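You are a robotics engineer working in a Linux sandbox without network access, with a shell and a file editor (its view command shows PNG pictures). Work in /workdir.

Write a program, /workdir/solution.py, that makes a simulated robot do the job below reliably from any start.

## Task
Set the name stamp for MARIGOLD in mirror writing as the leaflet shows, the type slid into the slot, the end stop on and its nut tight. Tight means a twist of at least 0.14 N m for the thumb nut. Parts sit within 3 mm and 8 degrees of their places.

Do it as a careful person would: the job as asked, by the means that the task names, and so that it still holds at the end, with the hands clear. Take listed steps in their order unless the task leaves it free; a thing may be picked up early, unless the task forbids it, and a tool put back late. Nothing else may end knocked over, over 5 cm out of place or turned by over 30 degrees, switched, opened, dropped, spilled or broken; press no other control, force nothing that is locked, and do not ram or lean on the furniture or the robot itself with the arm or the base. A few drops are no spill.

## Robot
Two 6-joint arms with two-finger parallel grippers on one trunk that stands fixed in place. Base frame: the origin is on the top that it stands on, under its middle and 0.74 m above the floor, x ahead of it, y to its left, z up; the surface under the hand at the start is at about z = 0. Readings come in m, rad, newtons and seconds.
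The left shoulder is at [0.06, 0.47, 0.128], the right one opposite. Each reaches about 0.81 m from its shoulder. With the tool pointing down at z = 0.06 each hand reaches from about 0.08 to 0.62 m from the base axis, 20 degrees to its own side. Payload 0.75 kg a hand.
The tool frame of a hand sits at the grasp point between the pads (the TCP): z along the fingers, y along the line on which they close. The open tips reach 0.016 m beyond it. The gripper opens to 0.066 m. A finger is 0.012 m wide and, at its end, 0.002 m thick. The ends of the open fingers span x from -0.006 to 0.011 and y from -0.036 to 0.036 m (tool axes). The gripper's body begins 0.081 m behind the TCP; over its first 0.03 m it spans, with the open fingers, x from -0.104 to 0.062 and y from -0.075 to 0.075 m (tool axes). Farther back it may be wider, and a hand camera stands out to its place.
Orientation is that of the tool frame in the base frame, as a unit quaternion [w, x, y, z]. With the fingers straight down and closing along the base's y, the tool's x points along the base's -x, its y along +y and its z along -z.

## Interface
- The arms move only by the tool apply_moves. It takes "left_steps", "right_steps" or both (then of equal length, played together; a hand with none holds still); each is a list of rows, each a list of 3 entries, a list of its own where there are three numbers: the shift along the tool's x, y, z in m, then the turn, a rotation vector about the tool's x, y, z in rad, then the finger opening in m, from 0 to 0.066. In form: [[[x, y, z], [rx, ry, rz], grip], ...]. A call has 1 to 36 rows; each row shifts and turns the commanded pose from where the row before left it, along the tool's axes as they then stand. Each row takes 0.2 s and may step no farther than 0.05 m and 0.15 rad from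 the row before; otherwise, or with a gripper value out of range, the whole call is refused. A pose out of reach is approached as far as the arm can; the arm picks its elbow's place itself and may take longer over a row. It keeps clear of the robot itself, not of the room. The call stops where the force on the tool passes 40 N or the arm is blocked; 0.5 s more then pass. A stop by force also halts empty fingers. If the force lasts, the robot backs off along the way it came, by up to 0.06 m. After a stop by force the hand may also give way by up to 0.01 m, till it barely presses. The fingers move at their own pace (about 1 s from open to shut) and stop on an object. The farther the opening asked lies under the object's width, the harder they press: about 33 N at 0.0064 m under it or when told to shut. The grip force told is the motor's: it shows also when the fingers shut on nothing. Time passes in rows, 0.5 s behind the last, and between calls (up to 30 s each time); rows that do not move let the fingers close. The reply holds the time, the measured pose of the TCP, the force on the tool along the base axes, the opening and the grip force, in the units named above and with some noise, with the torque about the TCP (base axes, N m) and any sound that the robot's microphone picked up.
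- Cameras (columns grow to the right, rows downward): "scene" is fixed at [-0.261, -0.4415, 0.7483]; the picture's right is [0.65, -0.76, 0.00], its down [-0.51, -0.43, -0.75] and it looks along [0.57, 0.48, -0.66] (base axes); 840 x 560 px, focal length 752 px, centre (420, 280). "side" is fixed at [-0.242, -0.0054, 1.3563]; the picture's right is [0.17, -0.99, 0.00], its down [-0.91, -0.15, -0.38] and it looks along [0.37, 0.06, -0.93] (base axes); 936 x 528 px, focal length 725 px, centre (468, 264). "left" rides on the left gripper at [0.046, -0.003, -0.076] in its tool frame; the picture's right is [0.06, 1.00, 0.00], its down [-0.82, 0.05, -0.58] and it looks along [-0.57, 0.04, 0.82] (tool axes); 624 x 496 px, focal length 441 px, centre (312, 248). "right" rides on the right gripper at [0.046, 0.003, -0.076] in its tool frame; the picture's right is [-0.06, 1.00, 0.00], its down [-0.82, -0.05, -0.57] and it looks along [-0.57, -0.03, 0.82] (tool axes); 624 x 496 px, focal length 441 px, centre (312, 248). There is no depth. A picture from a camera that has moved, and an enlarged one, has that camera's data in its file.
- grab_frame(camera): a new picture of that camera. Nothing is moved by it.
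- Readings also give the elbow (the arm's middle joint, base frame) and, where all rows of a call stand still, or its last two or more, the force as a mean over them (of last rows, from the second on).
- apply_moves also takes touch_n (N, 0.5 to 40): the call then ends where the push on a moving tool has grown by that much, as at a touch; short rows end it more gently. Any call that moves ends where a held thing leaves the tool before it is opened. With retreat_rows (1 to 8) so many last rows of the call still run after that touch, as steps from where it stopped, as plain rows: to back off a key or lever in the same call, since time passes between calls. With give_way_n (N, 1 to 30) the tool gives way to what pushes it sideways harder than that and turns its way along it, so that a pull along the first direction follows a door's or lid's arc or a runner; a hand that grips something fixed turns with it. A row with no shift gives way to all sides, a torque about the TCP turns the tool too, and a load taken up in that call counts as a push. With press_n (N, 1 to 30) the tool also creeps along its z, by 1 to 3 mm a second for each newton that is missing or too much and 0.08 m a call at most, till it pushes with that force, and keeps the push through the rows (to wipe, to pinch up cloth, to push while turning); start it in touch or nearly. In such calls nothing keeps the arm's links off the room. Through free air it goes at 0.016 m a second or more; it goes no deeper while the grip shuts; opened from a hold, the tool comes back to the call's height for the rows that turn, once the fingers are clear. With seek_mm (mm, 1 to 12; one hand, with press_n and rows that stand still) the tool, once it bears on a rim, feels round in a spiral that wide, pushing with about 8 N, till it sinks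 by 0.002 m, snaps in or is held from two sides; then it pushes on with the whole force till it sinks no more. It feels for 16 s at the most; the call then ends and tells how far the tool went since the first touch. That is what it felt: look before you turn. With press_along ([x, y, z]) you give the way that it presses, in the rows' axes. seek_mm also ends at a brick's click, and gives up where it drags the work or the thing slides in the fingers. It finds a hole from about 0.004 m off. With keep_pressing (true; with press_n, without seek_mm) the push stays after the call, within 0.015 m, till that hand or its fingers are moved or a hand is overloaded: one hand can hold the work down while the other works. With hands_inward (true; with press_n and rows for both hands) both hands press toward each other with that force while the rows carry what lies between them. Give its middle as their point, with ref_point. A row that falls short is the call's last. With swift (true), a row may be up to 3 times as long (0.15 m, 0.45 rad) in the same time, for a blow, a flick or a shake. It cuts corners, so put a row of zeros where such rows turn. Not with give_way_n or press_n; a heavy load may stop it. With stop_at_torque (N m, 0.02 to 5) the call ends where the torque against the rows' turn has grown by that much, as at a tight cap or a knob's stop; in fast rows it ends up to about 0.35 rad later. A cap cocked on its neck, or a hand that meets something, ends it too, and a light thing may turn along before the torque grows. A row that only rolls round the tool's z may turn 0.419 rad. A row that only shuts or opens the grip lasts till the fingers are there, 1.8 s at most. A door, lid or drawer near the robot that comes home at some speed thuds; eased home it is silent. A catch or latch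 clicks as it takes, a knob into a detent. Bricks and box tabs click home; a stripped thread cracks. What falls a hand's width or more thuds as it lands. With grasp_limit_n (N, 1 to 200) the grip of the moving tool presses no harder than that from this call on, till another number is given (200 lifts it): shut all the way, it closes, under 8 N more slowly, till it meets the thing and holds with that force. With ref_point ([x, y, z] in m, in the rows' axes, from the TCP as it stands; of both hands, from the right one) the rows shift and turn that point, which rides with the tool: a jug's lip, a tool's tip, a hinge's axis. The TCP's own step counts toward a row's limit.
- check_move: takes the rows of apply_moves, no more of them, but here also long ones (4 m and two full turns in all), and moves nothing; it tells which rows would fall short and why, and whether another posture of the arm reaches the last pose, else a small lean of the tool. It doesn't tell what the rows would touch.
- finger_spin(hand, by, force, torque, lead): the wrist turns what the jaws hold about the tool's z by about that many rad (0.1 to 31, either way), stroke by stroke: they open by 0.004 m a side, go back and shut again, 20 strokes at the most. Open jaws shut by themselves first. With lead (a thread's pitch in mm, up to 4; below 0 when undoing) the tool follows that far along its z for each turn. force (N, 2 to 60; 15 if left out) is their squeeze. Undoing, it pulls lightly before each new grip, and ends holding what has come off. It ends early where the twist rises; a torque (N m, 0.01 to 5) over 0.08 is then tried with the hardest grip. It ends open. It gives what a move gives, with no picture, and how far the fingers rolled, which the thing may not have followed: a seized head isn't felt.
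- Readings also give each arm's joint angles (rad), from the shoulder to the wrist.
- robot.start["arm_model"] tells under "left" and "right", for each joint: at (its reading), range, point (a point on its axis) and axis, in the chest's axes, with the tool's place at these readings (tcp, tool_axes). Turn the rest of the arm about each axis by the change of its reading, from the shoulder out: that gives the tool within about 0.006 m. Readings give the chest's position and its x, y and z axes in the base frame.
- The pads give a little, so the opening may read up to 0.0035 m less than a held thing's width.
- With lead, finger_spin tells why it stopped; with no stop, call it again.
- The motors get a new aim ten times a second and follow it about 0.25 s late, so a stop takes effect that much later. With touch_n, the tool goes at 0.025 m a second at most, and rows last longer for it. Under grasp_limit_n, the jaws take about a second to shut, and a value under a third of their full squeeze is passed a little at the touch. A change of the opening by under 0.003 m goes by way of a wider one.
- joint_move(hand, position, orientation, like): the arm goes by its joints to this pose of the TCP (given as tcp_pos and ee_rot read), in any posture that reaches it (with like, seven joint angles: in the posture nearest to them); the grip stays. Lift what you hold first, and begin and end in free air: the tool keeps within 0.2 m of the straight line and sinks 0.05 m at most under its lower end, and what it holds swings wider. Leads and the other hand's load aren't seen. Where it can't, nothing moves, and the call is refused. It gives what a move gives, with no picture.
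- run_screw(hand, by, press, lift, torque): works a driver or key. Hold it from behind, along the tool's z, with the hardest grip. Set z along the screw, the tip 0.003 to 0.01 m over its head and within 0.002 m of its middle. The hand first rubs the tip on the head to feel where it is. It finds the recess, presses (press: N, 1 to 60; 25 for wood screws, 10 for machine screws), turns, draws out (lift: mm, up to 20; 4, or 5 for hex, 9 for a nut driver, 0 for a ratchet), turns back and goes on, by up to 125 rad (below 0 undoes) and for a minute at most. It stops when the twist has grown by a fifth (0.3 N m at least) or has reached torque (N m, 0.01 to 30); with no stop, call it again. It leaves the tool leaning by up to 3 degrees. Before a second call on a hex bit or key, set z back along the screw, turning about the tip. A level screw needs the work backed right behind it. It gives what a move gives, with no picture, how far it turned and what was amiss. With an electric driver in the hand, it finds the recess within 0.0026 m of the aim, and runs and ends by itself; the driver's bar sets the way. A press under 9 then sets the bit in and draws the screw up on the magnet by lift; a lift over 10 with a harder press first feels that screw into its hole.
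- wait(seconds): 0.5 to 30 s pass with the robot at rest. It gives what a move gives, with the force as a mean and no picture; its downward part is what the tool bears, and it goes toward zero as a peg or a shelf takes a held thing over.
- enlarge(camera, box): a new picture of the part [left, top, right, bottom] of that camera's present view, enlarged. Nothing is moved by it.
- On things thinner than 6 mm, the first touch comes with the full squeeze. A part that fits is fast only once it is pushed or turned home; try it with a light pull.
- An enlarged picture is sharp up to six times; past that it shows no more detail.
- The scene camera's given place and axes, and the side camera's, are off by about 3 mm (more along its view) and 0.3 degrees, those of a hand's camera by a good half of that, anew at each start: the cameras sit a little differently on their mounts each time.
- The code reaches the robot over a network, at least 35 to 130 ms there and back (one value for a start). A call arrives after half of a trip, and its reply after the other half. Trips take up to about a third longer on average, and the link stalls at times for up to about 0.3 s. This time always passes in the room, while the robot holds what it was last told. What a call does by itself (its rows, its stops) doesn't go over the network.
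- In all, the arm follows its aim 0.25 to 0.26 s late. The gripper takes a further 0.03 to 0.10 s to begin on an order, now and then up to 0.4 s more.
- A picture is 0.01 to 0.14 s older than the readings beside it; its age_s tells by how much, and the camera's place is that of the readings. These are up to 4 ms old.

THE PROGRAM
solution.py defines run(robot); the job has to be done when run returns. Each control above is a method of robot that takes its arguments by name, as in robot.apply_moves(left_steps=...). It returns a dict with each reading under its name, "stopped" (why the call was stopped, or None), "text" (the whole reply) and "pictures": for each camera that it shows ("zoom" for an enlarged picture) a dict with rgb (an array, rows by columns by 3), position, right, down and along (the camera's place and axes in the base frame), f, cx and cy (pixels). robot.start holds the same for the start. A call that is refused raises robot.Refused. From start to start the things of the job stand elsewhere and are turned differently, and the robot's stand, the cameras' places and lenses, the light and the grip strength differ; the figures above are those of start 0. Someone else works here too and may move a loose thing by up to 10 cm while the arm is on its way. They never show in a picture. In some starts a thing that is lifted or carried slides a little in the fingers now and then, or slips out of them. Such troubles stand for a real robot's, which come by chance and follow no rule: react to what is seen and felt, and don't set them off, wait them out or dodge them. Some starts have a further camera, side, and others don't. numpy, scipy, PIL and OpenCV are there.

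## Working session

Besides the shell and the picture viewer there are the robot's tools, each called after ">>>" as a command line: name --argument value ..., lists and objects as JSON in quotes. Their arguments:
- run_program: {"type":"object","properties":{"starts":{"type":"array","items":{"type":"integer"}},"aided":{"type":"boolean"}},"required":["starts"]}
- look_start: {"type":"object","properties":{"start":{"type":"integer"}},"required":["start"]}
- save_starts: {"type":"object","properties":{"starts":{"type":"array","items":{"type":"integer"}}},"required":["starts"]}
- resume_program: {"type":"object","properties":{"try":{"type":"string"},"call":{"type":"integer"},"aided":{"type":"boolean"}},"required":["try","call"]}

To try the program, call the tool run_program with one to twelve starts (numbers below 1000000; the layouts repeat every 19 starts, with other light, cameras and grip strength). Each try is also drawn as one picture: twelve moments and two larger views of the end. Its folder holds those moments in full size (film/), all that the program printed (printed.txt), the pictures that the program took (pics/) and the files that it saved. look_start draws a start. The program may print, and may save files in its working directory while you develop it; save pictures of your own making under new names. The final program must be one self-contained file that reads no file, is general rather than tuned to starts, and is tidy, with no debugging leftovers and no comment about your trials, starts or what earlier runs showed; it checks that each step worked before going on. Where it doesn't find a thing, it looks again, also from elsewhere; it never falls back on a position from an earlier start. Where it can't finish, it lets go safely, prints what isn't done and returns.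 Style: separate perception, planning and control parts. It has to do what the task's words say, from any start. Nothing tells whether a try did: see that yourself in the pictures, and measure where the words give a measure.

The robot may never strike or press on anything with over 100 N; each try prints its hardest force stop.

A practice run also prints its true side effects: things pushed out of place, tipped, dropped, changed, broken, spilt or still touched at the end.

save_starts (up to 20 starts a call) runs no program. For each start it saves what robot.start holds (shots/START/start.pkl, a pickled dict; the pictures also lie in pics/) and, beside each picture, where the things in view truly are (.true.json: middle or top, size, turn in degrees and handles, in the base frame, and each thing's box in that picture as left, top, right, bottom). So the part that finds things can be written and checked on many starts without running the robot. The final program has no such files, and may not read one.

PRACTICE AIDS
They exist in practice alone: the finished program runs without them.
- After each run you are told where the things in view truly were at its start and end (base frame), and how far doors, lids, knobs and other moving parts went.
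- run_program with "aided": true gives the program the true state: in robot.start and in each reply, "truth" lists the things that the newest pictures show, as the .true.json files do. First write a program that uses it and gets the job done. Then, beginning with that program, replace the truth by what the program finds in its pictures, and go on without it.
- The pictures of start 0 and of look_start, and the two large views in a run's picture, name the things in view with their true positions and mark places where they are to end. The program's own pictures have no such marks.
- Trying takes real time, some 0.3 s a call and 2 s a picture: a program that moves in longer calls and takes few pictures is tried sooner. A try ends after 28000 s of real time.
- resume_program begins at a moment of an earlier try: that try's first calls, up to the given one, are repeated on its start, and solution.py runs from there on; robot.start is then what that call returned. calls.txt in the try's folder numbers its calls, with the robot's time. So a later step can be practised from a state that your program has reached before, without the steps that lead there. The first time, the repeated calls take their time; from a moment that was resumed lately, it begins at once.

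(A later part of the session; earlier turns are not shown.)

>>> run_program --starts '[139,140,141,142,143,144,145,146,147,148]' --aided false

```text
start 139: the program ran to its end; ended at 1200 s after 681 calls; force stops 0; side effects: none; picture: runs/035_start139/film.png
truly, at the start (base frame, m): blank spacer middle [0.405, 0.356, 0.011], turned 45.0 degrees; letter d type middle [0.431, -0.145, 0.013], turned -113.0 degrees; letter l type middle [0.232, 0.201, 0.013], turned 153.0 degrees; letter o type middle [0.251, -0.118, 0.013], turned 88.0 degrees; letter g type middle [0.168, -0.067, 0.013], turned -35.0 degrees; letter i type middle [0.171, 0.051, 0.013], turned 33.0 degrees; letter r type middle [0.263, 0.285, 0.013], turned -74.0 degrees; letter a type middle [0.287, -0.256, 0.013], turned -55.0 degrees; letter m type middle [0.228, 0.039, 0.013], turned 12.0 degrees; blank spacer middle [0.432, -0.076, 0.011], turned 96.0 degrees; end stop middle [0.21, 0.118, 0.01], turned -108.0 degrees; thumb nut middle [0.274, 0.223, 0.007], turned -48.0 degrees; type holder middle [0.335, 0.02, 0.021], turned -90.0 degrees; letter n type middle [0.39, -0.24, 0.013], turned -94.0 degrees; letter e type middle [0.39, 0.28, 0.013], turned -87.0 degrees; pattern card middle [0.573, -0.151, 0.076], turned -96.0 degrees
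truly, at the end (base frame, m): blank spacer middle [0.335, 0.124, 0.031], turned -90.0 degrees; letter d type middle [0.335, 0.109, 0.033], turned -90.0 degrees; letter l type middle [0.335, 0.094, 0.033], turned -90.0 degrees; letter o type middle [0.335, 0.077, 0.033], turned -90.0 degrees; letter g type middle [0.335, 0.059, 0.033], turned -90.0 degrees; letter i type middle [0.335, 0.045, 0.033], turned -90.0 degrees; letter r type middle [0.334, 0.031, 0.033], turned -90.0 degrees; letter a type middle [0.335, 0.014, 0.033], turned -90.0 degrees; letter m type middle [0.335, -0.005, 0.033], turned -90.0 degrees; blank spacer middle [0.335, -0.022, 0.031], turned 90.0 degrees; end stop middle [0.335, -0.063, 0.03], turned -91.0 degrees; thumb nut middle [0.335, -0.083, 0.032], turned 156.0 degrees; buckle middle [0.225, -0.448, 0.016], turned -90.0 degrees; letter e type middle [0.39, 0.28, 0.013], turned -87.0 degrees; knurled nut middle [0.43, -0.45, 0.005], turned -90.0 degrees; letter n type middle [0.39, -0.24, 0.013], turned -94.0 degrees
The stamp is set for MARIGOLD, the end stop is on and its nut is tight.

start 140: the program ran to its end; ended at 924 s after 554 calls; force stops 0; side effects: none; picture: runs/035_start140/film.png
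truly, at the start (base frame, m): blank spacer middle [0.201, 0.205, 0.011], turned -160.0 degrees; letter d type middle [0.381, -0.024, 0.013], turned -140.0 degrees; letter l type middle [0.141, 0.087, 0.013], turned -77.0 degrees; letter o type middle [0.203, -0.075, 0.013], turned 150.0 degrees; letter g type middle [0.376, 0.055, 0.013], turned -154.0 degrees; letter i type middle [0.084, 0.113, 0.013], turned -69.0 degrees; letter r type middle [0.196, 0.039, 0.013], turned 16.0 degrees; letter a type middle [0.239, -0.251, 0.013], turned -58.0 degrees; letter m type middle [0.143, 0.022, 0.013], turned -104.0 degrees; blank spacer middle [0.381, -0.142, 0.011], turned 156.0 degrees; end stop middle [0.151, -0.187, 0.01], turned 16.0 degrees; thumb nut middle [0.369, -0.1, 0.007], turned -68.0 degrees; letter n type middle [0.34, -0.24, 0.013], turned -94.0 degrees; pattern card middle [0.484, -0.13, 0.076], turned -90.0 degrees; type holder middle [0.285, 0.02, 0.021], turned -90.0 degrees; letter e type middle [0.34, 0.28, 0.013], turned -87.0 degrees
truly, at the end (base frame, m): blank spacer middle [0.284, 0.124, 0.031], turned -90.0 degrees; letter d type middle [0.284, 0.109, 0.033], turned -90.0 degrees; letter l type middle [0.285, 0.094, 0.033], turned -90.0 degrees; letter o type middle [0.285, 0.077, 0.033], turned -90.0 degrees; letter g type middle [0.285, 0.059, 0.033], turned -90.0 degrees; letter i type middle [0.285, 0.045, 0.033], turned -90.0 degrees; letter r type middle [0.285, 0.031, 0.033], turned -90.0 degrees; letter a type middle [0.285, 0.014, 0.033], turned -90.0 degrees; letter m type middle [0.285, -0.005, 0.033], turned -90.0 degrees; blank spacer middle [0.284, -0.022, 0.031], turned -90.0 degrees; end stop middle [0.285, -0.063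, 0.03], turned -90.0 degrees; thumb nut middle [0.285, -0.083, 0.032], turned 99.0 degrees; leaflet middle [0.498, 0.304, 0.133], turned -92.0 degrees; knurled nut middle [0.38, -0.45, 0.005], turned -90.0 degrees; letter e type middle [0.34, 0.28, 0.013], turned -87.0 degrees; letter n type middle [0.34, -0.24, 0.013], turned -94.0 degrees
The stamp is set for MARIGOLD, the end stop is on and its nut is tight.

start 141: the program ran to its end; ended at 898 s after 548 calls; force stops 1, the hardest at 40 N; side effects: none; picture: runs/035_start141/film.png
truly, at the start (base frame, m): blank spacer middle [0.291, 0.194, 0.011], turned -150.0 degrees; letter d type middle [0.419, 0.031, 0.013], turned -144.0 degrees; letter l type middle [0.233, 0.095, 0.013], turned 77.0 degrees; letter o type middle [0.237, 0.044, 0.013], turned -166.0 degrees; letter g type middle [0.285, 0.328, 0.013], turned 88.0 degrees; letter i type middle [0.419, -0.088, 0.013], turned -17.0 degrees; letter r type middle [0.106, 0.045, 0.013], turned 147.0 degrees; letter a type middle [0.168, 0.044, 0.013], turned 178.0 degrees; letter m type middle [0.217, 0.326, 0.013], turned 101.0 degrees; blank spacer middle [0.238, -0.153, 0.011], turned 173.0 degrees; end stop middle [0.202, -0.026, 0.01], turned 82.0 degrees; thumb nut middle [0.247, 0.187, 0.007], turned -63.0 degrees; leaflet middle [0.549, 0.311, 0.133], turned -88.0 degrees; letter e type middle [0.39, 0.28, 0.013], turned -87.0 degrees; type holder middle [0.335, 0.02, 0.021], turned -90.0 degrees; pattern card middle [0.519, -0.149, 0.076], turned -91.0 degrees
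truly, at the end (base frame, m): blank spacer middle [0.334, 0.124, 0.031], turned -90.0 degrees; letter d type middle [0.335, 0.109, 0.033], turned -90.0 degrees; letter l type middle [0.334, 0.094, 0.033], turned -90.0 degrees; letter o type middle [0.335, 0.077, 0.033], turned -90.0 degrees; letter g type middle [0.334, 0.059, 0.033], turned -90.0 degrees; letter i type middle [0.335, 0.045, 0.033], turned 90.0 degrees; letter r type middle [0.335, 0.031, 0.033], turned -90.0 degrees; letter a type middle [0.335, 0.014, 0.033], turned -90.0 degrees; letter m type middle [0.334, -0.005, 0.033], turned -90.0 degrees; blank spacer middle [0.335, -0.022, 0.031], turned 90.0 degrees; end stop middle [0.335, -0.063, 0.029], turned -90.0 degrees; thumb nut middle [0.335, -0.083, 0.032], turned 137.0 degrees; buckle middle [0.225, -0.448, 0.016], turned -90.0 degrees; letter e type middle [0.39, 0.28, 0.013], turned -87.0 degrees; knurled nut middle [0.43, -0.45, 0.005], turned -90.0 degrees; letter n type middle [0.39, -0.24, 0.013], turned -94.0 degrees
The stamp is set for MARIGOLD, the end stop is on and its nut is tight.

start 142: the program ran to its end; ended at 959 s after 607 calls; force stops 1, the hardest at 40 N; side effects: none; picture: runs/035_start142/film.png
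truly, at the start (base frame, m): blank spacer middle [0.273, 0.021, 0.011], turned 95.0 degrees; letter d type middle [0.213, -0.026, 0.013], turned 82.0 degrees; letter l type middle [0.162, -0.055, 0.013], turned 179.0 degrees; letter o type middle [0.111, -0.03, 0.013], turned 8.0 degrees; letter g type middle [0.171, 0.274, 0.013], turned 111.0 degrees; letter i type middle [0.447, -0.317, 0.013], turned -154.0 degrees; letter r type middle [0.36, 0.381, 0.013], turned -47.0 degrees; letter a type middle [0.334, -0.214, 0.013], turned -161.0 degrees; letter m type middle [0.328, 0.238, 0.013], turned -65.0 degrees; blank spacer middle [0.228, 0.176, 0.011], turned -173.0 degrees; end stop middle [0.404, 0.216, 0.01], turned 57.0 degrees; thumb nut middle [0.44, -0.083, 0.007], turned 107.0 degrees; type holder middle [0.335, 0.02, 0.021], turned -90.0 degrees; letter e type middle [0.39, 0.28, 0.013], turned -87.0 degrees; leaflet middle [0.571, 0.287, 0.133], turned -90.0 degrees; letter n type middle [0.39, -0.24, 0.013], turned -94.0 degrees
truly, at the end (base frame, m): blank spacer middle [0.335, -0.022, 0.031], turned -90.0 degrees; letter d type middle [0.335, 0.109, 0.033], turned -90.0 degrees; letter l type middle [0.335, 0.094, 0.033], turned -90.0 degrees; letter o type middle [0.335, 0.077, 0.033], turned -90.0 degrees; letter g type middle [0.335, 0.059, 0.033], turned -90.0 degrees; letter i type middle [0.335, 0.045, 0.033], turned 90.0 degrees; letter r type middle [0.334, 0.031, 0.033], turned -90.0 degrees; letter a type middle [0.335, 0.014, 0.033], turned -90.0 degrees; letter m type middle [0.335, -0.005, 0.033], turned -90.0 degrees; blank spacer middle [0.335, 0.124, 0.031], turned -90.0 degrees; end stop middle [0.335, -0.063, 0.029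], turned -90.0 degrees; thumb nut middle [0.335, -0.083, 0.032], turned -113.0 degrees; buckle middle [0.225, -0.448, 0.016], turned -90.0 degrees; letter e type middle [0.39, 0.28, 0.013], turned -87.0 degrees; knurled nut middle [0.43, -0.45, 0.005], turned -90.0 degrees; letter n type middle [0.39, -0.24, 0.013], turned -94.0 degrees
The stamp is set for MARIGOLD, the end stop is on and its nut is tight.

start 143: the program ran to its end; ended at 900 s after 558 calls; force stops 0; side effects: none; picture: runs/035_start143/film.png
truly, at the start (base frame, m): blank spacer middle [0.195, -0.031, 0.011], turned 48.0 degrees; letter d type middle [0.267, 0.147, 0.013], turned -37.0 degrees; letter l type middle [0.235, 0.298, 0.013], turned 157.0 degrees; letter o type middle [0.168, -0.221, 0.013], turned 127.0 degrees; letter g type middle [0.217, 0.16, 0.013], turned 72.0 degrees; letter i type middle [0.267, -0.125, 0.013], turned -72.0 degrees; letter r type middle [0.314, 0.241, 0.013], turned -166.0 degrees; letter a type middle [0.367, -0.187, 0.013], turned -102.0 degrees; letter m type middle [0.191, 0.285, 0.013], turned -107.0 degrees; blank spacer middle [0.158, -0.08, 0.011], turned 101.0 degrees; end stop middle [0.133, -0.331, 0.01], turned -121.0 degrees; thumb nut middle [0.41, -0.085, 0.007], turned 122.0 degrees; type holder middle [0.335, 0.02, 0.021], turned -90.0 degrees; letter n type middle [0.39, -0.24, 0.013], turned -94.0 degrees; letter e type middle [0.39, 0.28, 0.013], turned -87.0 degrees; pattern card middle [0.552, -0.148, 0.076], turned -86.0 degrees
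truly, at the end (base frame, m): blank spacer middle [0.334, 0.124, 0.031], turned 90.0 degrees; letter d type middle [0.335, 0.11, 0.033], turned -90.0 degrees; letter l type middle [0.334, 0.094, 0.033], turned -90.0 degrees; letter o type middle [0.335, 0.077, 0.033], turned -90.0 degrees; letter g type middle [0.335, 0.059, 0.033], turned -90.0 degrees; letter i type middle [0.335, 0.045, 0.033], turned 90.0 degrees; letter r type middle [0.334, 0.032, 0.033], turned -90.0 degrees; letter a type middle [0.335, 0.015, 0.033], turned -90.0 degrees; letter m type middle [0.334, -0.005, 0.033], turned -90.0 degrees; blank spacer middle [0.335, -0.021, 0.031], turned 90.0 degrees; end stop middle [0.335, -0.062, 0.03], turned -90.0 degrees; thumb nut middle [0.335, -0.083, 0.032], turned -33.0 degrees; buckle middle [0.225, -0.448, 0.016], turned -90.0 degrees; letter e type middle [0.39, 0.28, 0.013], turned -87.0 degrees; knurled nut middle [0.43, -0.45, 0.005], turned -90.0 degrees; leaflet middle [0.543, 0.358, 0.133], turned -82.0 degrees
The stamp is set for MARIGOLD, the end stop is on and its nut is tight.

start 144: the program ran to its end; ended at 868 s after 572 calls; force stops 0; side effects: none; picture: runs/035_start144/film.png
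truly, at the start (base frame, m): blank spacer middle [0.157, 0.174, 0.011], turned 128.0 degrees; letter d type middle [0.154, 0.014, 0.013], turned 92.0 degrees; letter l type middle [0.081, 0.167, 0.013], turned 106.0 degrees; letter o type middle [0.091, -0.036, 0.013], turned -54.0 degrees; letter g type middle [0.154, 0.057, 0.013], turned 73.0 degrees; letter i type middle [0.352, -0.111, 0.013], turned -132.0 degrees; letter r type middle [0.227, 0.318, 0.013], turned -61.0 degrees; letter a type middle [0.21, -0.202, 0.013], turned 93.0 degrees; letter m type middle [0.208, 0.263, 0.013], turned -168.0 degrees; blank spacer middle [0.165, -0.078, 0.011], turned 113.0 degrees; end stop middle [0.369, 0.032, 0.01], turned -69.0 degrees; thumb nut middle [0.213, 0.092, 0.007], turned -160.0 degrees; pattern card middle [0.504, -0.5, 0.076], turned -90.0 degrees; knurled nut middle [0.38, -0.47, 0.005], turned -90.0 degrees; knurled nut middle [0.38, -0.4, 0.005], turned -90.0 degrees; leaflet middle [0.497, 0.41, 0.133], turned -88.0 degrees
truly, at the end (base frame, m): blank spacer middle [0.285, 0.174, 0.031], turned -90.0 degrees; letter d type middle [0.285, 0.16, 0.033], turned -90.0 degrees; letter l type middle [0.285, 0.144, 0.033], turned -90.0 degrees; letter o type middle [0.285, 0.128, 0.033], turned -90.0 degrees; letter g type middle [0.285, 0.11, 0.033], turned -90.0 degrees; letter i type middle [0.284, 0.095, 0.033], turned -90.0 degrees; letter r type middle [0.284, 0.082, 0.033], turned -90.0 degrees; letter a type middle [0.285, 0.065, 0.033], turned -90.0 degrees; letter m type middle [0.285, 0.045, 0.033], turned -90.0 degrees; blank spacer middle [0.285, 0.029, 0.031], turned 90.0 degrees; end stop middle [0.285, -0.012, 0.029], turned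 -90.0 degrees; thumb nut middle [0.285, -0.033, 0.032], turned -84.0 degrees; letter e type middle [0.34, 0.33, 0.013], turned -87.0 degrees; leaflet middle [0.497, 0.41, 0.133], turned -88.0 degrees; knurled nut middle [0.38, -0.4, 0.005], turned -90.0 degrees; knurled nut middle [0.38, -0.47, 0.005], turned -90.0 degrees
The stamp is set for MARIGOLD, the end stop is on and its nut is tight.

start 145: the program ran to its end; ended at 1744 s after 936 calls; force stops 0; side effects: none; picture: runs/035_start145/film.png
truly, at the start (base frame, m): blank spacer middle [0.294, 0.233, 0.011], turned 86.0 degrees; letter d type middle [0.253, -0.067, 0.013], turned 127.0 degrees; letter l type middle [0.14, 0.199, 0.013], turned -35.0 degrees; letter o type middle [0.252, 0.084, 0.013], turned 58.0 degrees; letter g type middle [0.216, 0.181, 0.013], turned -130.0 degrees; letter i type middle [0.274, -0.119, 0.013], turned 84.0 degrees; letter r type middle [0.416, -0.07, 0.013], turned -164.0 degrees; letter a type middle [0.303, -0.184, 0.013], turned -18.0 degrees; letter m type middle [0.238, 0.013, 0.013], turned -125.0 degrees; blank spacer middle [0.119, -0.14, 0.011], turned -116.0 degrees; end stop middle [0.353, 0.144, 0.01], turned 169.0 degrees; thumb nut middle [0.228, -0.143, 0.007], turned -19.0 degrees; letter e type middle [0.39, 0.23, 0.013], turned -87.0 degrees; type holder middle [0.335, -0.03, 0.021], turned -90.0 degrees; leaflet middle [0.553, 0.267, 0.133], turned -86.0 degrees; letter n type middle [0.39, -0.29, 0.013], turned -94.0 degrees
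truly, at the end (base frame, m): blank spacer middle [0.335, -0.072, 0.031], turned -90.0 degrees; letter d type middle [0.336, 0.06, 0.033], turned -90.0 degrees; letter l type middle [0.336, 0.044, 0.033], turned -90.0 degrees; letter o type middle [0.336, 0.027, 0.033], turned 90.0 degrees; letter g type middle [0.335, 0.009, 0.033], turned -90.0 degrees; letter i type middle [0.335, -0.005, 0.033], turned -90.0 degrees; letter r type middle [0.335, -0.018, 0.033], turned -90.0 degrees; letter a type middle [0.335, -0.036, 0.033], turned -90.0 degrees; letter m type middle [0.335, -0.055, 0.033], turned -90.0 degrees; blank spacer middle [0.336, 0.074, 0.031], turned 90.0 degrees; end stop middle [0.335, -0.113, 0.03], turned -90.0 degrees; thumb nut middle [0.335, -0.133, 0.032], turned 179.0 degrees; letter n type middle [0.39, -0.29, 0.013], turned -94.0 degrees; buckle middle [0.225, -0.498, 0.016], turned -90.0 degrees; letter e type middle [0.39, 0.23, 0.013], turned -87.0 degrees; knurled nut middle [0.43, -0.5, 0.005], turned -90.0 degrees
The stamp is set for MARIGOLD, the end stop is on and its nut is tight.

start 146: the program ran to its end; ended at 802 s after 524 calls; force stops 0; side effects: none; picture: runs/035_start146/film.png
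truly, at the start (base frame, m): blank spacer middle [0.207, 0.119, 0.011], turned -106.0 degrees; letter d type middle [0.128, 0.003, 0.013], turned 133.0 degrees; letter l type middle [0.349, 0.436, 0.013], turned -72.0 degrees; letter o type middle [0.236, -0.153, 0.013], turned -130.0 degrees; letter g type middle [0.347, 0.338, 0.013], turned 44.0 degrees; letter i type middle [0.312, -0.084, 0.013], turned 129.0 degrees; letter r type middle [0.017, 0.222, 0.013], turned 113.0 degrees; letter a type middle [0.096, -0.047, 0.013], turned -22.0 degrees; letter m type middle [0.424, 0.193, 0.013], turned -88.0 degrees; blank spacer middle [0.34, -0.187, 0.011], turned -152.0 degrees; end stop middle [0.224, 0.355, 0.01], turned 21.0 degrees; thumb nut middle [0.162, 0.121, 0.007], turned 83.0 degrees; type holder middle [0.335, 0.12, 0.021], turned -90.0 degrees; letter n type middle [0.39, -0.14, 0.013], turned -94.0 degrees; pattern card middle [0.56, -0.043, 0.076], turned -73.0 degrees; letter e type middle [0.39, 0.38, 0.013], turned -87.0 degrees
truly, at the end (base frame, m): blank spacer middle [0.335, 0.224, 0.031], turned 90.0 degrees; letter d type middle [0.335, 0.209, 0.033], turned -90.0 degrees; letter l type middle [0.335, 0.194, 0.033], turned -90.0 degrees; letter o type middle [0.335, 0.177, 0.033], turned 90.0 degrees; letter g type middle [0.335, 0.159, 0.033], turned -90.0 degrees; letter i type middle [0.335, 0.145, 0.033], turned -90.0 degrees; letter r type middle [0.335, 0.131, 0.033], turned -90.0 degrees; letter a type middle [0.335, 0.114, 0.033], turned -90.0 degrees; letter m type middle [0.335, 0.095, 0.033], turned -90.0 degrees; blank spacer middle [0.335, 0.078, 0.031], turned -90.0 degrees; end stop middle [0.335, 0.037, 0.03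], turned -90.0 degrees; thumb nut middle [0.335, 0.017, 0.032], turned 162.0 degrees; letter e type middle [0.39, 0.38, 0.013], turned -87.0 degrees; lead ring middle [0.225, -0.412, 0.016], turned -90.0 degrees; buckle middle [0.225, -0.348, 0.016], turned -90.0 degrees; cover tab middle [0.253, -0.49, 0.016], turned -90.0 degrees
The stamp is set for MARIGOLD, the end stop is on and its nut is tight.

start 147: the program ran to its end; ended at 1128 s after 702 calls; force stops 0; side effects: none; picture: runs/035_start147/film.png
truly, at the start (base frame, m): blank spacer middle [0.266, -0.002, 0.011], turned 22.0 degrees; letter d type middle [0.203, -0.075, 0.013], turned -57.0 degrees; letter l type middle [0.314, 0.362, 0.013], turned 92.0 degrees; letter o type middle [0.223, 0.217, 0.013], turned -26.0 degrees; letter g type middle [0.417, 0.068, 0.013], turned 87.0 degrees; letter i type middle [0.139, -0.124, 0.013], turned 93.0 degrees; letter r type middle [0.081, 0.325, 0.013], turned -59.0 degrees; letter a type middle [0.207, 0.044, 0.013], turned -34.0 degrees; letter m type middle [0.198, -0.02, 0.013], turned -36.0 degrees; blank spacer middle [0.327, -0.14, 0.011], turned -94.0 degrees; end stop middle [0.309, -0.216, 0.01], turned -174.0 degrees; thumb nut middle [0.36, -0.063, 0.007], turned -129.0 degrees; knurled nut middle [0.43, -0.42, 0.005], turned -90.0 degrees; pattern card middle [0.554, -0.45, 0.076], turned -90.0 degrees; collar strap middle [0.345, -0.602, 0.022], turned -90.0 degrees; knurled nut middle [0.43, -0.35, 0.005], turned -90.0 degrees
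truly, at the end (base frame, m): blank spacer middle [0.335, 0.224, 0.031], turned -90.0 degrees; letter d type middle [0.335, 0.21, 0.033], turned -90.0 degrees; letter l type middle [0.335, 0.194, 0.033], turned -90.0 degrees; letter o type middle [0.335, 0.178, 0.033], turned 90.0 degrees; letter g type middle [0.335, 0.159, 0.033], turned -90.0 degrees; letter i type middle [0.335, 0.145, 0.033], turned -90.0 degrees; letter r type middle [0.335, 0.132, 0.033], turned -90.0 degrees; letter a type middle [0.335, 0.115, 0.033], turned -90.0 degrees; letter m type middle [0.334, 0.095, 0.033], turned -90.0 degrees; blank spacer middle [0.335, 0.078, 0.031], turned -90.0 degrees; end stop middle [0.335, 0.037, 0.03], turned -90.0 degrees; thumb nut middle [0.335, 0.017, 0.032], turned 4.0 degrees; letter e type middle [0.39, 0.38, 0.013], turned -87.0 degrees; buckle middle [0.225, -0.348, 0.016], turned -90.0 degrees; lead ring middle [0.225, -0.412, 0.016], turned -90.0 degrees; leaflet middle [0.522, 0.442, 0.133], turned -89.0 degrees
The stamp is set for MARIGOLD, the end stop is on and its nut is tight.

start 148: the program ran to its end; ended at 1045 s after 621 calls; force stops 1, the hardest at 41 N; side effects: none; picture: runs/035_start148/film.png
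truly, at the start (base frame, m): blank spacer middle [0.273, 0.268, 0.011], turned -143.0 degrees; letter d type middle [0.245, -0.153, 0.013], turned -58.0 degrees; letter l type middle [0.274, 0.034, 0.013], turned 25.0 degrees; letter o type middle [0.39, -0.166, 0.013], turned 24.0 degrees; letter g type middle [0.319, 0.253, 0.013], turned -98.0 degrees; letter i type middle [0.121, -0.132, 0.013], turned -43.0 degrees; letter r type middle [0.095, 0.236, 0.013], turned 1.0 degrees; letter a type middle [0.197, -0.137, 0.013], turned -73.0 degrees; letter m type middle [0.283, 0.191, 0.013], turned -143.0 degrees; blank spacer middle [0.392, 0.027, 0.011], turned -127.0 degrees; end stop middle [0.219, -0.027, 0.01], turned -159.0 degrees; thumb nut middle [0.245, 0.39, 0.007], turned 54.0 degrees; type holder middle [0.335, 0.02, 0.021], turned -90.0 degrees; pattern card middle [0.55, -0.142, 0.076], turned -81.0 degrees; letter n type middle [0.39, -0.24, 0.013], turned -94.0 degrees; letter e type middle [0.39, 0.28, 0.013], turned -87.0 degrees
truly, at the end (base frame, m): blank spacer middle [0.334, 0.124, 0.031], turned 90.0 degrees; letter d type middle [0.334, 0.11, 0.033], turned -90.0 degrees; letter l type middle [0.335, 0.094, 0.033], turned -90.0 degrees; letter o type middle [0.335, 0.077, 0.033], turned -90.0 degrees; letter g type middle [0.334, 0.059, 0.033], turned -90.0 degrees; letter i type middle [0.335, 0.045, 0.033], turned 90.0 degrees; letter r type middle [0.335, 0.032, 0.033], turned -90.0 degrees; letter a type middle [0.335, 0.015, 0.033], turned -90.0 degrees; letter m type middle [0.335, -0.005, 0.033], turned -90.0 degrees; blank spacer middle [0.335, -0.022, 0.031], turned 90.0 degrees; end stop middle [0.335, -0.063, 0.029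], turned -90.0 degrees; thumb nut middle [0.335, -0.083, 0.032], turned -113.0 degrees; buckle middle [0.225, -0.448, 0.016], turned -90.0 degrees; letter e type middle [0.39, 0.28, 0.013], turned -87.0 degrees; knurled nut middle [0.43, -0.45, 0.005], turned -90.0 degrees; lead ring middle [0.225, -0.512, 0.016], turned -90.0 degrees
The stamp is set for MARIGOLD, the end stop is on and its nut is tight.
```

```bash
cd /workdir; ls runs/035_start145; head -5 runs/035_start145/calls.txt | cut -c1-250; for s in 139 140 141 142 143 144 145 146 147 148; do echo "== $s"; cut -c1-400 runs/035_start$s/calls.txt | grep -i -E "stop(ped)?[: ]|left the|slip|thud|force|refus" | cut -c1-220 | head -8; done; ls runs/035_start145/pics | wc -l; cat src/z_debug.py | head -80
```

```text
calls.txt
film
film.png
pics
printed.txt
solution.py
1 1.4 s joint_move
2 3.0 s joint_move
3 3.1 s grab_frame
4 3.2 s grab_frame
5 4.3 s joint_move
== 139
== 140
== 141
== 142
== 143
== 144
== 145
== 146
== 147
== 148
544

# ---------------------------------------------------------------- development only
import pickle, time, sys
np.set_printoptions(precision=1, suppress=True, linewidth=220)
DBG = dict(n=0, calls=0, t0=time.time(), job=None, verbose=False)
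LOG = []
def log(*a):
    if not LOG: LOG.append(open("log.txt", "w"))
    print(f"[{DBG['calls']}]", *a, file=LOG[0], flush=True)
_call = Link.call
def call(self, name, **kw):
    try: r = _call(self, name, **kw)
    except Mishap as e: log('REFUSED', name, e); raise
    DBG['calls'] += 1; DBG['last'] = r
    if r.get('stopped'): log('STOPPED', name, r['stopped'])
    extra = [l for l in r['text'].split('\n') if l and not l.startswith(('t:', 'left', 'right', 'chest', 'truth', 'stops so far', 'stopped in row', 'head pan'))]
    for l in r['text'].split('\n'):
        if l.startswith(('left hand', 'right hand')): log('SHORT', name, l[:200], [sys._getframe(k).f_code.co_name for k in range(1, 9) if sys._getframe(k).f_code.co_name != 'g'])
    if extra and name not in ('grab_frame', 'enlarge'): log('TEXT', name, ' / '.join(extra)[:400])
    return r
Link.call = call
_look = Arm.look
def look(self):
    p = _look(self); DBG['n'] += 1; p.tag = f"p{DBG['n']:03d}"; p.drawn = p.rgb[..., ::-1].copy(); p.drawn[p.open == 0, 0] = 70
    pickle.dump(dict(png=cv2.imencode('.png', p.rgb)[1], f=p.focal, centre=p.centre, camera=p.camera, tool=self.tool, opening=self.opening, side=self.side, angles=self.angles, call=DBG['calls']), open(p.tag + '.pkl', 'wb'))
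    save(p); return p
Arm.look = look
def save(p): cv2.imwrite(p.tag + '.jpg', p.drawn)
def mark(p, fit, colour=(255, 0, 255)):
    if not hasattr(p, 'drawn'): return
    pts, px, _ = visible_edges(p, fit.shape, fit.pose)
    for u in px[p.shows(px)]: cv2.circle(p.drawn, tuple(int(x) for x in u.round()), 0, colour)
    u = np.clip(p.project(transform(fit.pose, fit.shape.middle)), 10, p.size - 60)
    if hasattr(fit, 'score'): cv2.putText(p.drawn, f"{fit.shape.name[-3:]} {fit.score:.2f}", (int(u[0]) + 15, int(u[1])), 0, .45, (255, 255, 0), 1)
    save(p)
_find = find_things
def find_things(p, *a):
    fits, strays = _find(p, *a)
    for f in fits: mark(p, f)
    if hasattr(p, 'drawn'):
        for x in strays: cv2.circle(p.drawn, tuple(int(v) for v in p.project(x)), 14, (0, 0, 255), 1)
        save(p)
    return fits, strays
_add = Calibration.add
def add(self, side, angles, camera, fit):
    d = difference(fit.pose, self.holder); _add(self, side, angles, camera, fit)
    if DBG['verbose']: log(f"  holder p{DBG['n']:03d} {side} sc {fit.score:.2f} seen {fit.seen:.2f}", d[:3], d[3:] / DEG)
Calibration.add = add
def dump(job, name='state.pkl'):
    c, s = job.calibration, job.scene
    pickle.dump(dict(first=c.first, values=c.values, views=c.views, mounts=c.mounts, loose=[(t.shape.name, t.pose) for t in s.loose], set=[(t.shape.name, t.pose) for t in s.set], strays=s.strays, free=s.seen_free, close=s.seen_close, backdrop=s.backdrop,
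                     arms={k: (a.aim, a.grip, a.stiction.values, a.stiction.covariance) for k, a in job.arms.items()}, working=job.working and job.working.side, calls=DBG['calls']), open(name, 'wb'))
def things(job):
    for t in job.scene.loose: log('  ', t.shape.name, t.middle, round(heading(t.pose) / DEG))
    log('  strays', job.scene.strays, 'holder', job.calibration.values[-3:] / [1, 1, DEG])
def wrap(cls, name, before=None, after=None):
    f = getattr(cls, name)
    def g(self, *a, **k):
        if before: before(self, *a, **k)
        try: r = f(self, *a, **k)
        except Mishap as e:
            if not getattr(e, 'told', 0): e.told = 1; log('MISHAP in', name, e)
            raise
        if after: after(self, r, *a, **k)
        return r
    setattr(cls, name, g)
def d6(d): return f"{d[:3]} {d[3:] / DEG}"
_locate = locate
def locate(p, shape, guesses, *a, **k):
    f = _locate(p, shape, guesses, *a, **k)
    who = sys._getframe(1).f_code.co_name
    if who not in ('<listcomp>', 'find_things', 'note_holder', 'find_held', 'is_gone', 'agreement', 'find_fallen'):
        mark(p, f, (255, 255, 0) if shape is HOLDER else (255, 0, 255))
        if who != 'holder_in' or f.score < .8 or DBG['verbose']: log(f"      {who} {getattr(p, 'tag', '')} {shape.name} {f.score:.2f} {f.seen:.2f}", d6(difference(f.pose, guesses[0])))
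    return f
_fh = find_held
def find_held(p, shape, tool, seat, lifted, others):
    pickle.dump(dict(shape=shape.name, seat=seat, anchor=seat + lifted, others=[(o.shape.name, o.pose) for o in others]), open(p.tag + '.load', 'wb'))
    f = _fh(p, shape, tool, seat, lifted, others); mark(p, f, (0, 255, 255)); d = difference(inverse(tool) @ f.pose, seat)
    big = np.abs(d[:3]).max() > 1.5 or np.abs(d[3:]).max() > 2 * DEG
```

View /workdir/runs/035_start145/film.png

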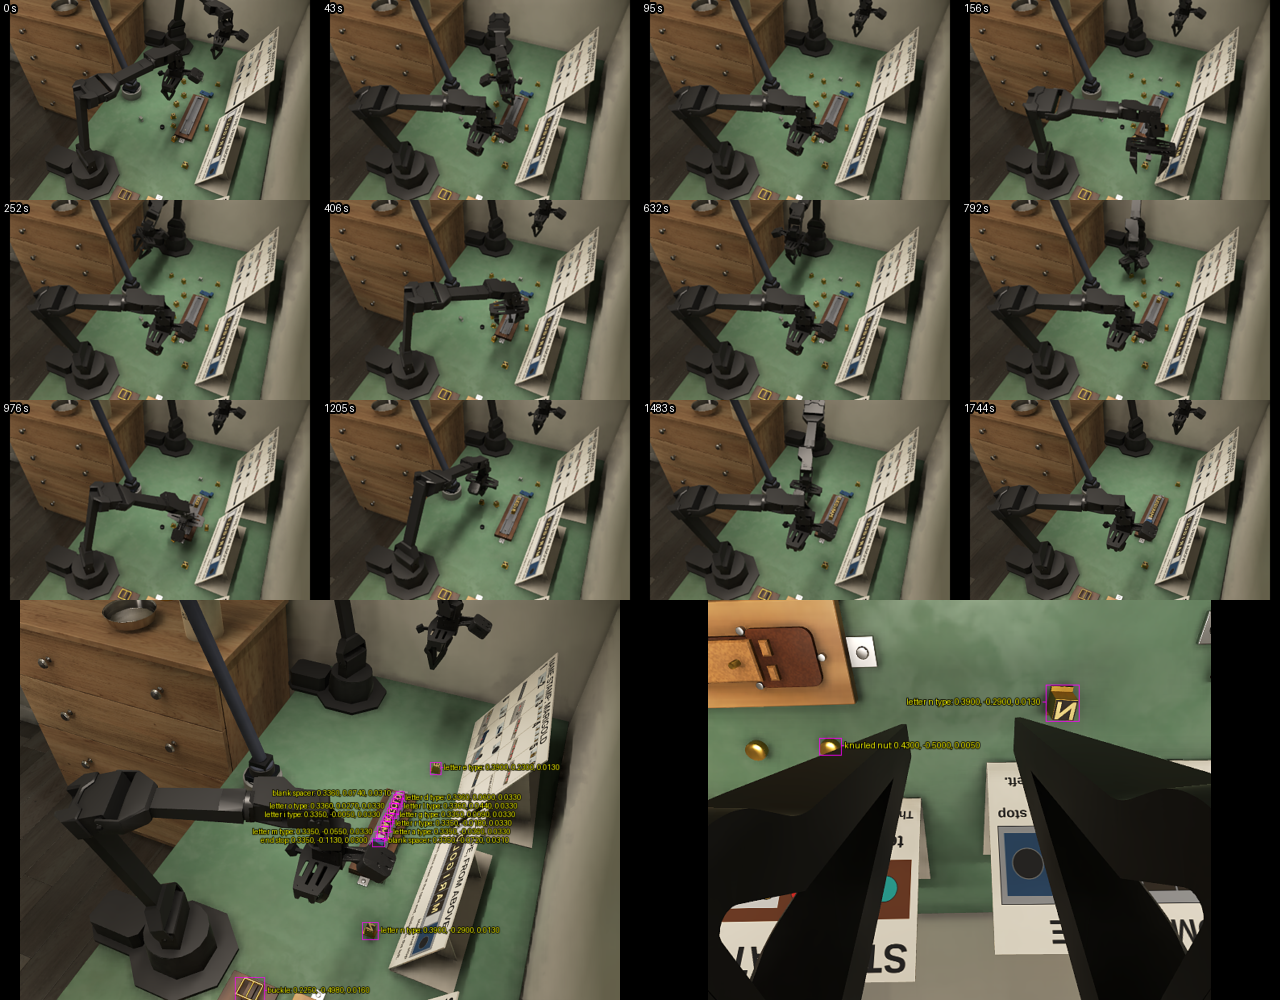

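```bash
cd /workdir; ls runs/035_start145/pics | head -12; cat runs/035_start145/pics/$(ls runs/035_start145/pics | grep json | sed -n 20p); ls tmp dev | head -150; sed -n 100,130p runs/035_start145/calls.txt
```

```text
000_left.json
000_left.png
000_right.json
000_right.png
000_scene.json
000_scene.png
000_side.json
000_side.png
003_scene.json
003_scene.png
004_side.json
004_side.png
{"position": [0.0402, 0.2791, 0.296], "right": [0.8857, -0.4629, 0.0357], "down": [-0.4642, -0.8818, 0.0833], "along": [-0.0071, -0.0905, -0.9959], "f": 441.3, "cx": 312.0, "cy": 248.0, "age_s": 0.127}dev:
drops.sh
fallen.py
geo0.py
kin.py
lib0.py
lib1.py
loadev.py
mont.py
off.py

tmp:
a.png
a1.py
a2.py
a3.py
a4.py
a5.py
b.png
cal0.pkl
cal17.pkl
calib.pkl
close.pkl
cov.py
crop.py
d0.png
d17.png
e1.py
e2.py
e3.py
e4.py
e5.py
e6.py
e7.py
e8.py
e9.py
ed.py
f1.py
fallen_res.pkl
final_1.py
final_candidate_1.py
g1.py
g2.py
g3.py
k1.py
k2.py
l1.py
l2.py
m.png
m1.py
m2.png
m2.py
m3.png
orth.pkl
p1.py
q1.py
q2.py
s.pkl
s117_nut.pkl
src_016
src_before_nut
t1.py
t10.py
t11.py
t12.py
t2.py
t3.py
t4.py
t5.py
t6.py
t7.py
t8.py
100 164.1 s joint_move
101 168.9 s apply_moves
102 169.0 s grab_frame
103 170.2 s joint_move
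104 172.6 s apply_moves
105 172.7 s grab_frame
106 174.1 s joint_move
107 176.5 s apply_moves
108 176.6 s grab_frame
109 178.4 s joint_move
110 182.4 s apply_moves
111 182.5 s grab_frame
112 184.1 s joint_move
113 188.1 s apply_moves
114 188.2 s grab_frame
115 189.8 s joint_move
116 192.9 s apply_moves
117 193.0 s grab_frame
118 194.3 s joint_move
119 198.7 s apply_moves
120 198.8 s grab_frame
121 200.9 s joint_move
122 205.9 s apply_moves
123 206.0 s grab_frame
124 207.1 s joint_move
125 210.7 s apply_moves
126 210.8 s grab_frame
127 212.1 s joint_move
128 217.8 s apply_moves
129 218.6 s joint_move
130 221.0 s apply_moves
```

```bash
cd /workdir; cat > tmp/sheet.py <<'E'
import sys, glob, os, cv2, numpy as np
d, a, b, out = sys.argv[1], int(sys.argv[2]), int(sys.argv[3]), sys.argv[4]
t = {int(l.split()[0]): l.split()[1] for l in open(d + '/calls.txt')}
fs = [f for f in sorted(glob.glob(d + '/pics/*.png')) if a <= int(os.path.basename(f).split('_')[0]) <= b]
n = int(sys.argv[5]) if len(sys.argv) > 5 else 10
w = 1900 // n; h = w * 496 // 624
ims = []
for f in fs:
    im = cv2.resize(cv2.imread(f), (w, h), interpolation=cv2.INTER_AREA); k = os.path.basename(f)[:-4]
    cv2.putText(im, k[:5] + ' ' + t.get(int(k.split('_')[0]), ''), (2, h - 4), 0, .42, (0, 255, 255), 1); ims.append(im)
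while len(ims) % n: ims.append(ims[0] * 0)
cv2.imwrite(out, np.vstack([np.hstack(ims[i:i + n]) for i in range(0, len(ims), n)])); print(len(fs))
E
python3 tmp/sheet.py runs/035_start145 126 460 tmp/a.png 11; python3 tmp/sheet.py runs/035_start145 461 936 tmp/b.png 12
```

```text
93
134
```

View /workdir/tmp/a.png

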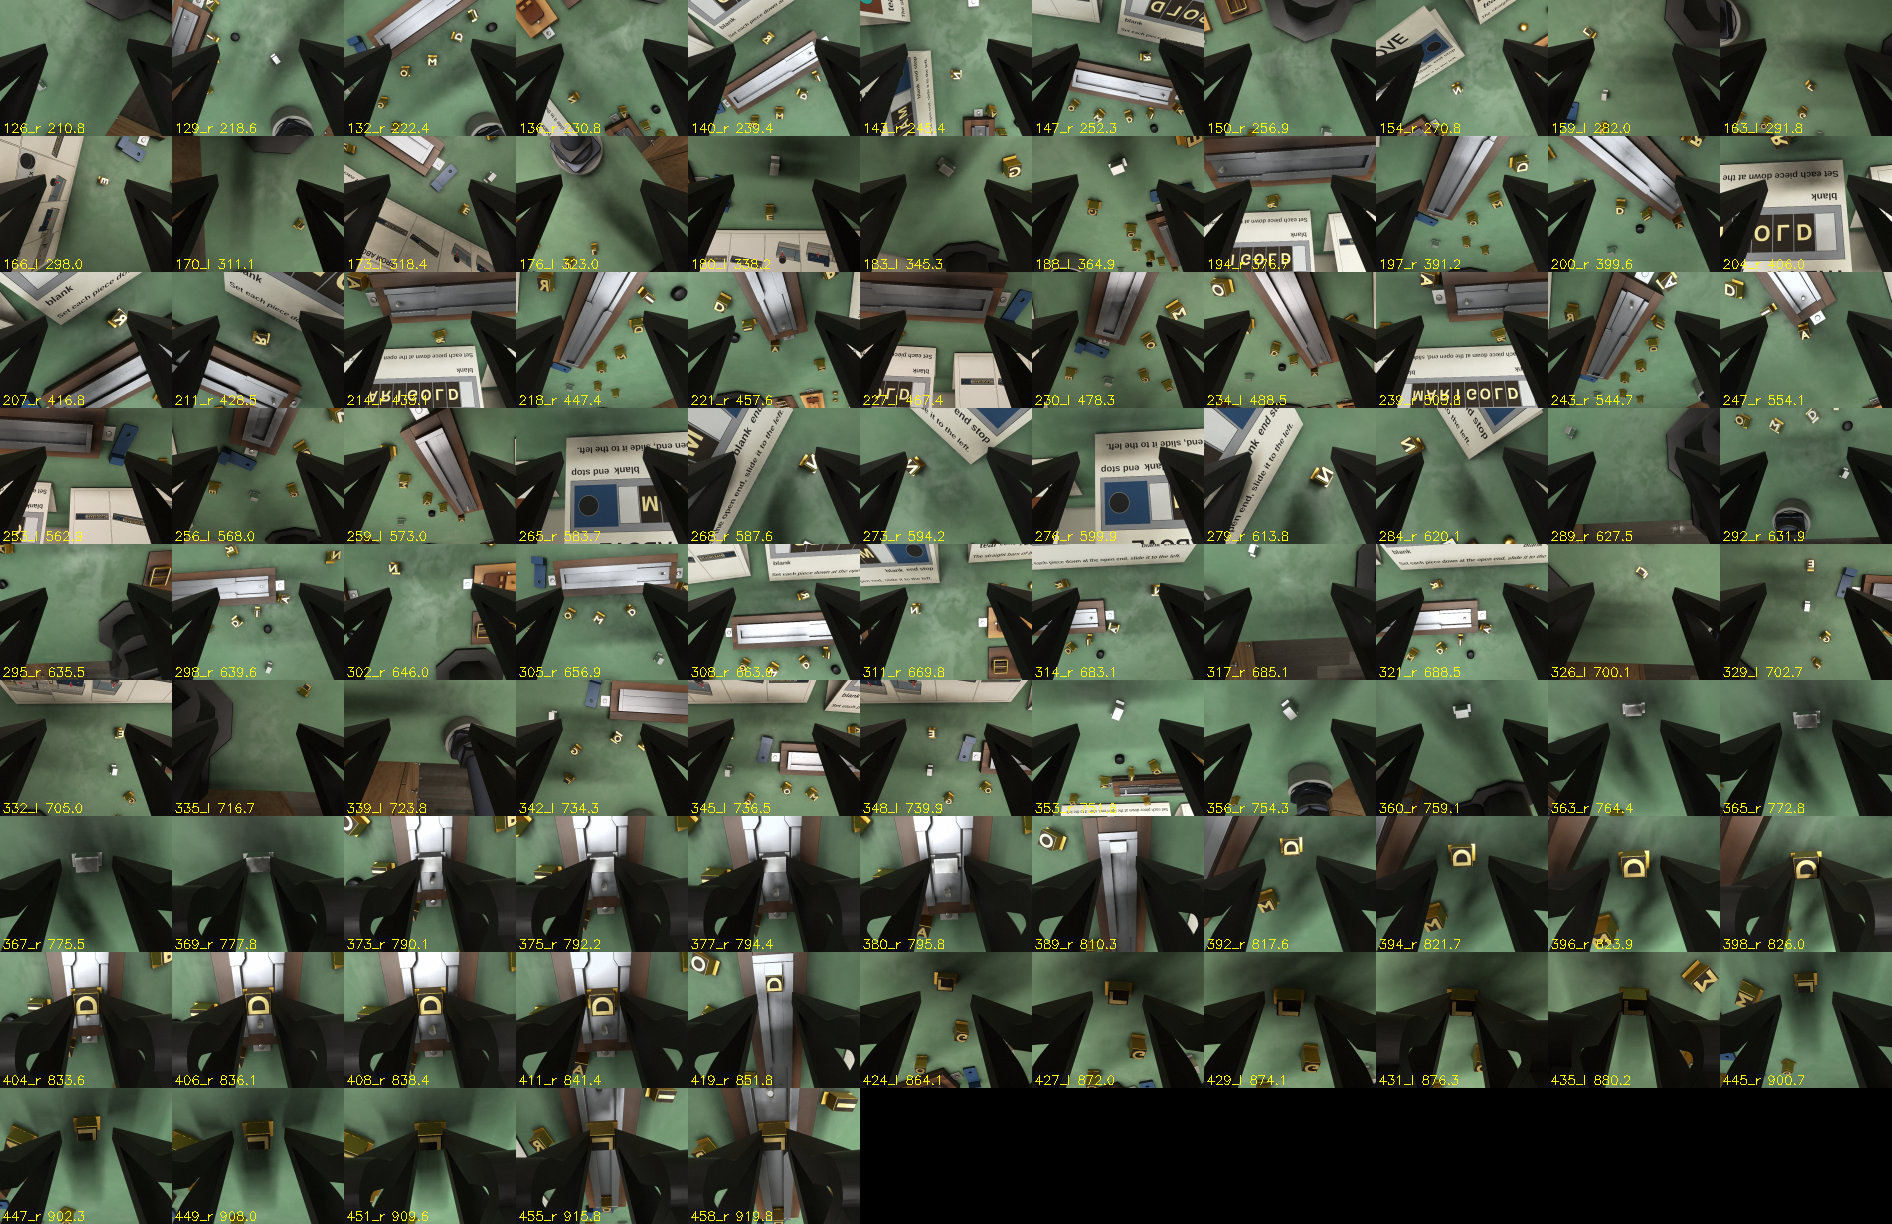

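```bash
cd /workdir; sed -n 80,200p src/z_debug.py; cat dev/off.py; cat build.sh
```

```text
    big = np.abs(d[:3]).max() > 1.5 or np.abs(d[3:]).max() > 2 * DEG
    if DBG['verbose'] or f.score < .7 or big: log(f"      load {p.tag} {f.score:.2f} {f.seen:.2f}", d6(d), 'MOVED' * bool(big and lifted))
    return f
Workshop.note_load.__globals__['find_held'] = find_held
_ff = find_fallen
def find_fallen(ps, shape, spot, reach, known, supports, leaning):
    t = time.time(); r = _ff(ps, shape, spot, reach, known, supports, leaning)
    if ps: pickle.dump(dict(tags=[p.tag for p in ps], cameras=[p.camera for p in ps], shape=shape.name, spot=spot, reach=reach, known=[(o.shape.name, o.pose) for o in known], n=len(supports), truth=DBG['last'].get('truth')), open(ps[0].tag + '.fallen', 'wb'))
    log(f"    fallen? {shape.name} {[p.tag for p in ps]} at {spot} leaning {leaning} {time.time() - t:.0f}s", ' | '.join(f"{m:.2f} {transform(x, shape.middle)} up {x[2, :3]}" for m, x in r[:3]))
    for p in ps:
        if r: mark(p, Fit(shape, r[0][1], r[0][0], 1, 0), (0, 255, 255))
    return r
wrap(Workshop, 'look_for', lambda s, shape, spot, radius, *a: log('  LOOK FOR', shape.name, spot, radius), lambda s, r, shape, *a: log('  now known', [(t.middle, t.pose[2, :3]) for t in s.scene.all_of(shape)]))
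SAMPLES = []
wrap(Stiction, 'learn', lambda s, angles, way, aim: SAMPLES.append((s.linkage.shoulder[1] > 0, angles, way, aim, s.linkage.weight(angles), s.lag(angles, way))))
def tilt_of(g): return round(float(np.degrees(np.arcsin(np.clip(g.hold[:3, 0] @ (0, 0, 1), -1, 1)))))
wrap(Workshop, 'take', lambda s, p: log(f"  take {p.thing.shape.name} at", p.thing.pose[:3, 3], round(heading(p.thing.pose) / DEG), p.side, 'tilt', tilt_of(p.grasp), 'x', p.grasp.hold[:2, 0], 'cross' * p.grasp.crosswise, f"open {p.opening:.0f} cost {p.cost:.1f} goal", p.goal[:2, 3], *([] if p.thing.standing else ['FALLEN', p.thing.pose[2, :3], '->', p.goal[2, :3]])), lambda s, r, p: r or log('  take FAILED'))
wrap(Workshop, 'put_down', lambda s, arm, p: log('  put down', p[:3, 3], round(heading(p) / DEG)))
wrap(Workshop, 'recover', lambda s: log('  RECOVER'))
wrap(Workshop, 'inspect', None, lambda s, r, arm, *a, **k: DBG.get('ready') and log('  inspect', arm.side, a[0], getattr(r, 'tag', None)))
wrap(Workshop, 'prepare', None, lambda s, r: (DBG.update(ready=1), dump(s), log('prepared', len(s.scene.loose), 'things', ' '.join(sorted(t.shape.name.replace('letter ', '') for t in s.scene.loose)), s.calibration.values[-3:] / [1, 1, DEG])))
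wrap(Arm, 'settle', lambda s, *a, **k: DBG.update(c0=DBG['calls'], e0=difference(a[0], s.tool @ a[1])), lambda s, r, *a, **k: (DBG['verbose'] and r or r > 4) and log(f"      settle by {sys._getframe(2).f_code.co_name} from {d6(DBG['e0'])} n={r} to {d6(difference(a[0], s.tool @ a[1]))}"))
wrap(Arm, 'glide', None, lambda s, r, tool, *a, **k: DBG['verbose'] and log(f"      glide by {sys._getframe(2).f_code.co_name} err {d6(difference(tool, s.tool))} F", np.array(s.link.readings[s.side + '_wrist_force'])))
wrap(Arm, 'send')
wrap(Arm, 'roll', None, lambda s, r, a, *_, **k: a > 0 and log(f"      roll {a:.2f} twist {s.twist:.2f} op {s.opening:.1f} grip", s.link.readings[s.side + '_gripper_force']))
wrap(Stamp, 'regrip_nut', None, lambda s, r, arm, p: log(f"    nut at {r:.1f} tips", transform(inverse(s.scene.set[-1].pose) @ arm.tool, (0, 0, 15.5))))
wrap(Stamp, 'leave', lambda s: checkpoint(s, 'end'))
wrap(Stamp, 'lower_into', None, lambda s, h, arm, place, *a, **k: log('    lowered', d6(difference(inverse(h) @ arm.tool @ arm.load.seat, place))))
wrap(Stamp, 'slide', None, lambda s, r, arm, h, home: log(f"    slid {arm.side} home {home:.1f} off", d6(difference(inverse(s.scene.holder.pose) @ s.scene.set[-1].pose, in_slot(home)))))
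_note_last = Stamp.note_last
def note_last(self, arm, nearest):
    global best_fit
    kept, got, lk = best_fit, [], Arm.look
    def spy(fits): got.append(kept(fits)); return got[-1]
    def look2(a): got.append(lk(a)); return got[-1]
    best_fit, Arm.look = spy, look2; before = self.scene.set[-1].pose
    try: return _note_last(self, arm, nearest)
    finally:
        best_fit, Arm.look = kept, lk; mark(got[0], got[-1]); f = got[-1]
        log(f"      note_last {got[0].tag} {f.shape.name} {f.score:.2f} {f.seen:.2f}", d6(difference(f.pose, before)))
Stamp.note_last = note_last
def checkpoint(job, name):
    dump(job, name + '.pkl'); pickle.dump(SAMPLES, open('lags.pkl', 'wb'))
def _nm(step): return step.func.__name__ + str(step.args[0]) if isinstance(step, partial) else step.__name__
wrap(Stamp, 'persist', lambda s, step: (log('STEP', _nm(step)), checkpoint(s, 'at_' + _nm(step))))
def restore(job, name):
    d = pickle.load(open(name, 'rb')); c, s = job.calibration, job.scene
    shapes = {x.name: x for x in list(TYPE.values()) + [BLANK, STOP, NUT]}
    c.first, c.values, c.views = d['first'], d['values'], d['views']; c.mounts.update(d['mounts']); s.holder.pose = c.holder
    s.loose = [Thing(shapes[n], p) for n, p in d['loose']]; s.set = [Thing(shapes[n], p) for n, p in d['set']]
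    s.strays, s.seen_free, s.seen_close, s.backdrop = d['strays'], d['free'], d['close'], d['backdrop']
    for k, a in job.arms.items(): a.aim, a.grip, a.stiction.values, a.stiction.covariance = d['arms'][k]
    job.working = job.arms.get(d['working']); DBG.update(calls=d['calls'], ready=1)
def resumed(robot, name):
    any_ = dict(position=[0, 0, 0], right=[1, 0, 0], down=[0, 1, 0], along=[0, 0, 1])
    robot.start['pictures'] = dict(scene=any_, left=any_, right=any_)
    job = Stamp(robot); restore(job, name); return job
import sys,pickle,re,glob,time; sys.path.insert(0,'/workdir')
import solution as so
from solution import *
SHAPES={x.name:x for x in list(TYPE.values())+[BLANK,STOP,NUT]}
def load(f):
    d=pickle.load(open(f,'rb'))
    p=Picture(dict(rgb=cv2.imdecode(d['png'],1),f=d['f'],cx=d['centre'][0]+.5,cy=d['centre'][1]+.5),d['camera'])
    for c in finger_corners(d['opening']): p.paint(p.open,transform(d['tool'],c),0,7)
    p.d=d; return p
def draw(p,fits,scale=1,colour=(255,0,255),others=()):
    im=cv2.resize(p.rgb[...,::-1],None,fx=scale,fy=scale,interpolation=cv2.INTER_CUBIC)
    for f in fits:
        _,px,_=visible_edges(p,f.shape,f.pose,others)
        for u in px[p.shows(px)]: cv2.circle(im,tuple(int(x) for x in ((u+.5)*scale)),0 if scale<2 else 1,colour,-1)
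    return im
def job_from(run,name,start=0):
    class R: pass
    r=R(); r.start=pickle.load(open(f'/workdir/shots/{start%19}/start.pkl','rb'))
    job=Stamp(r); restore(job,f'{run}/{name}.pkl'); return job
#!/bin/bash
cd /workdir; cat src/[a-f]_*.py "$@" > solution.py; python3 -m py_compile solution.py
```

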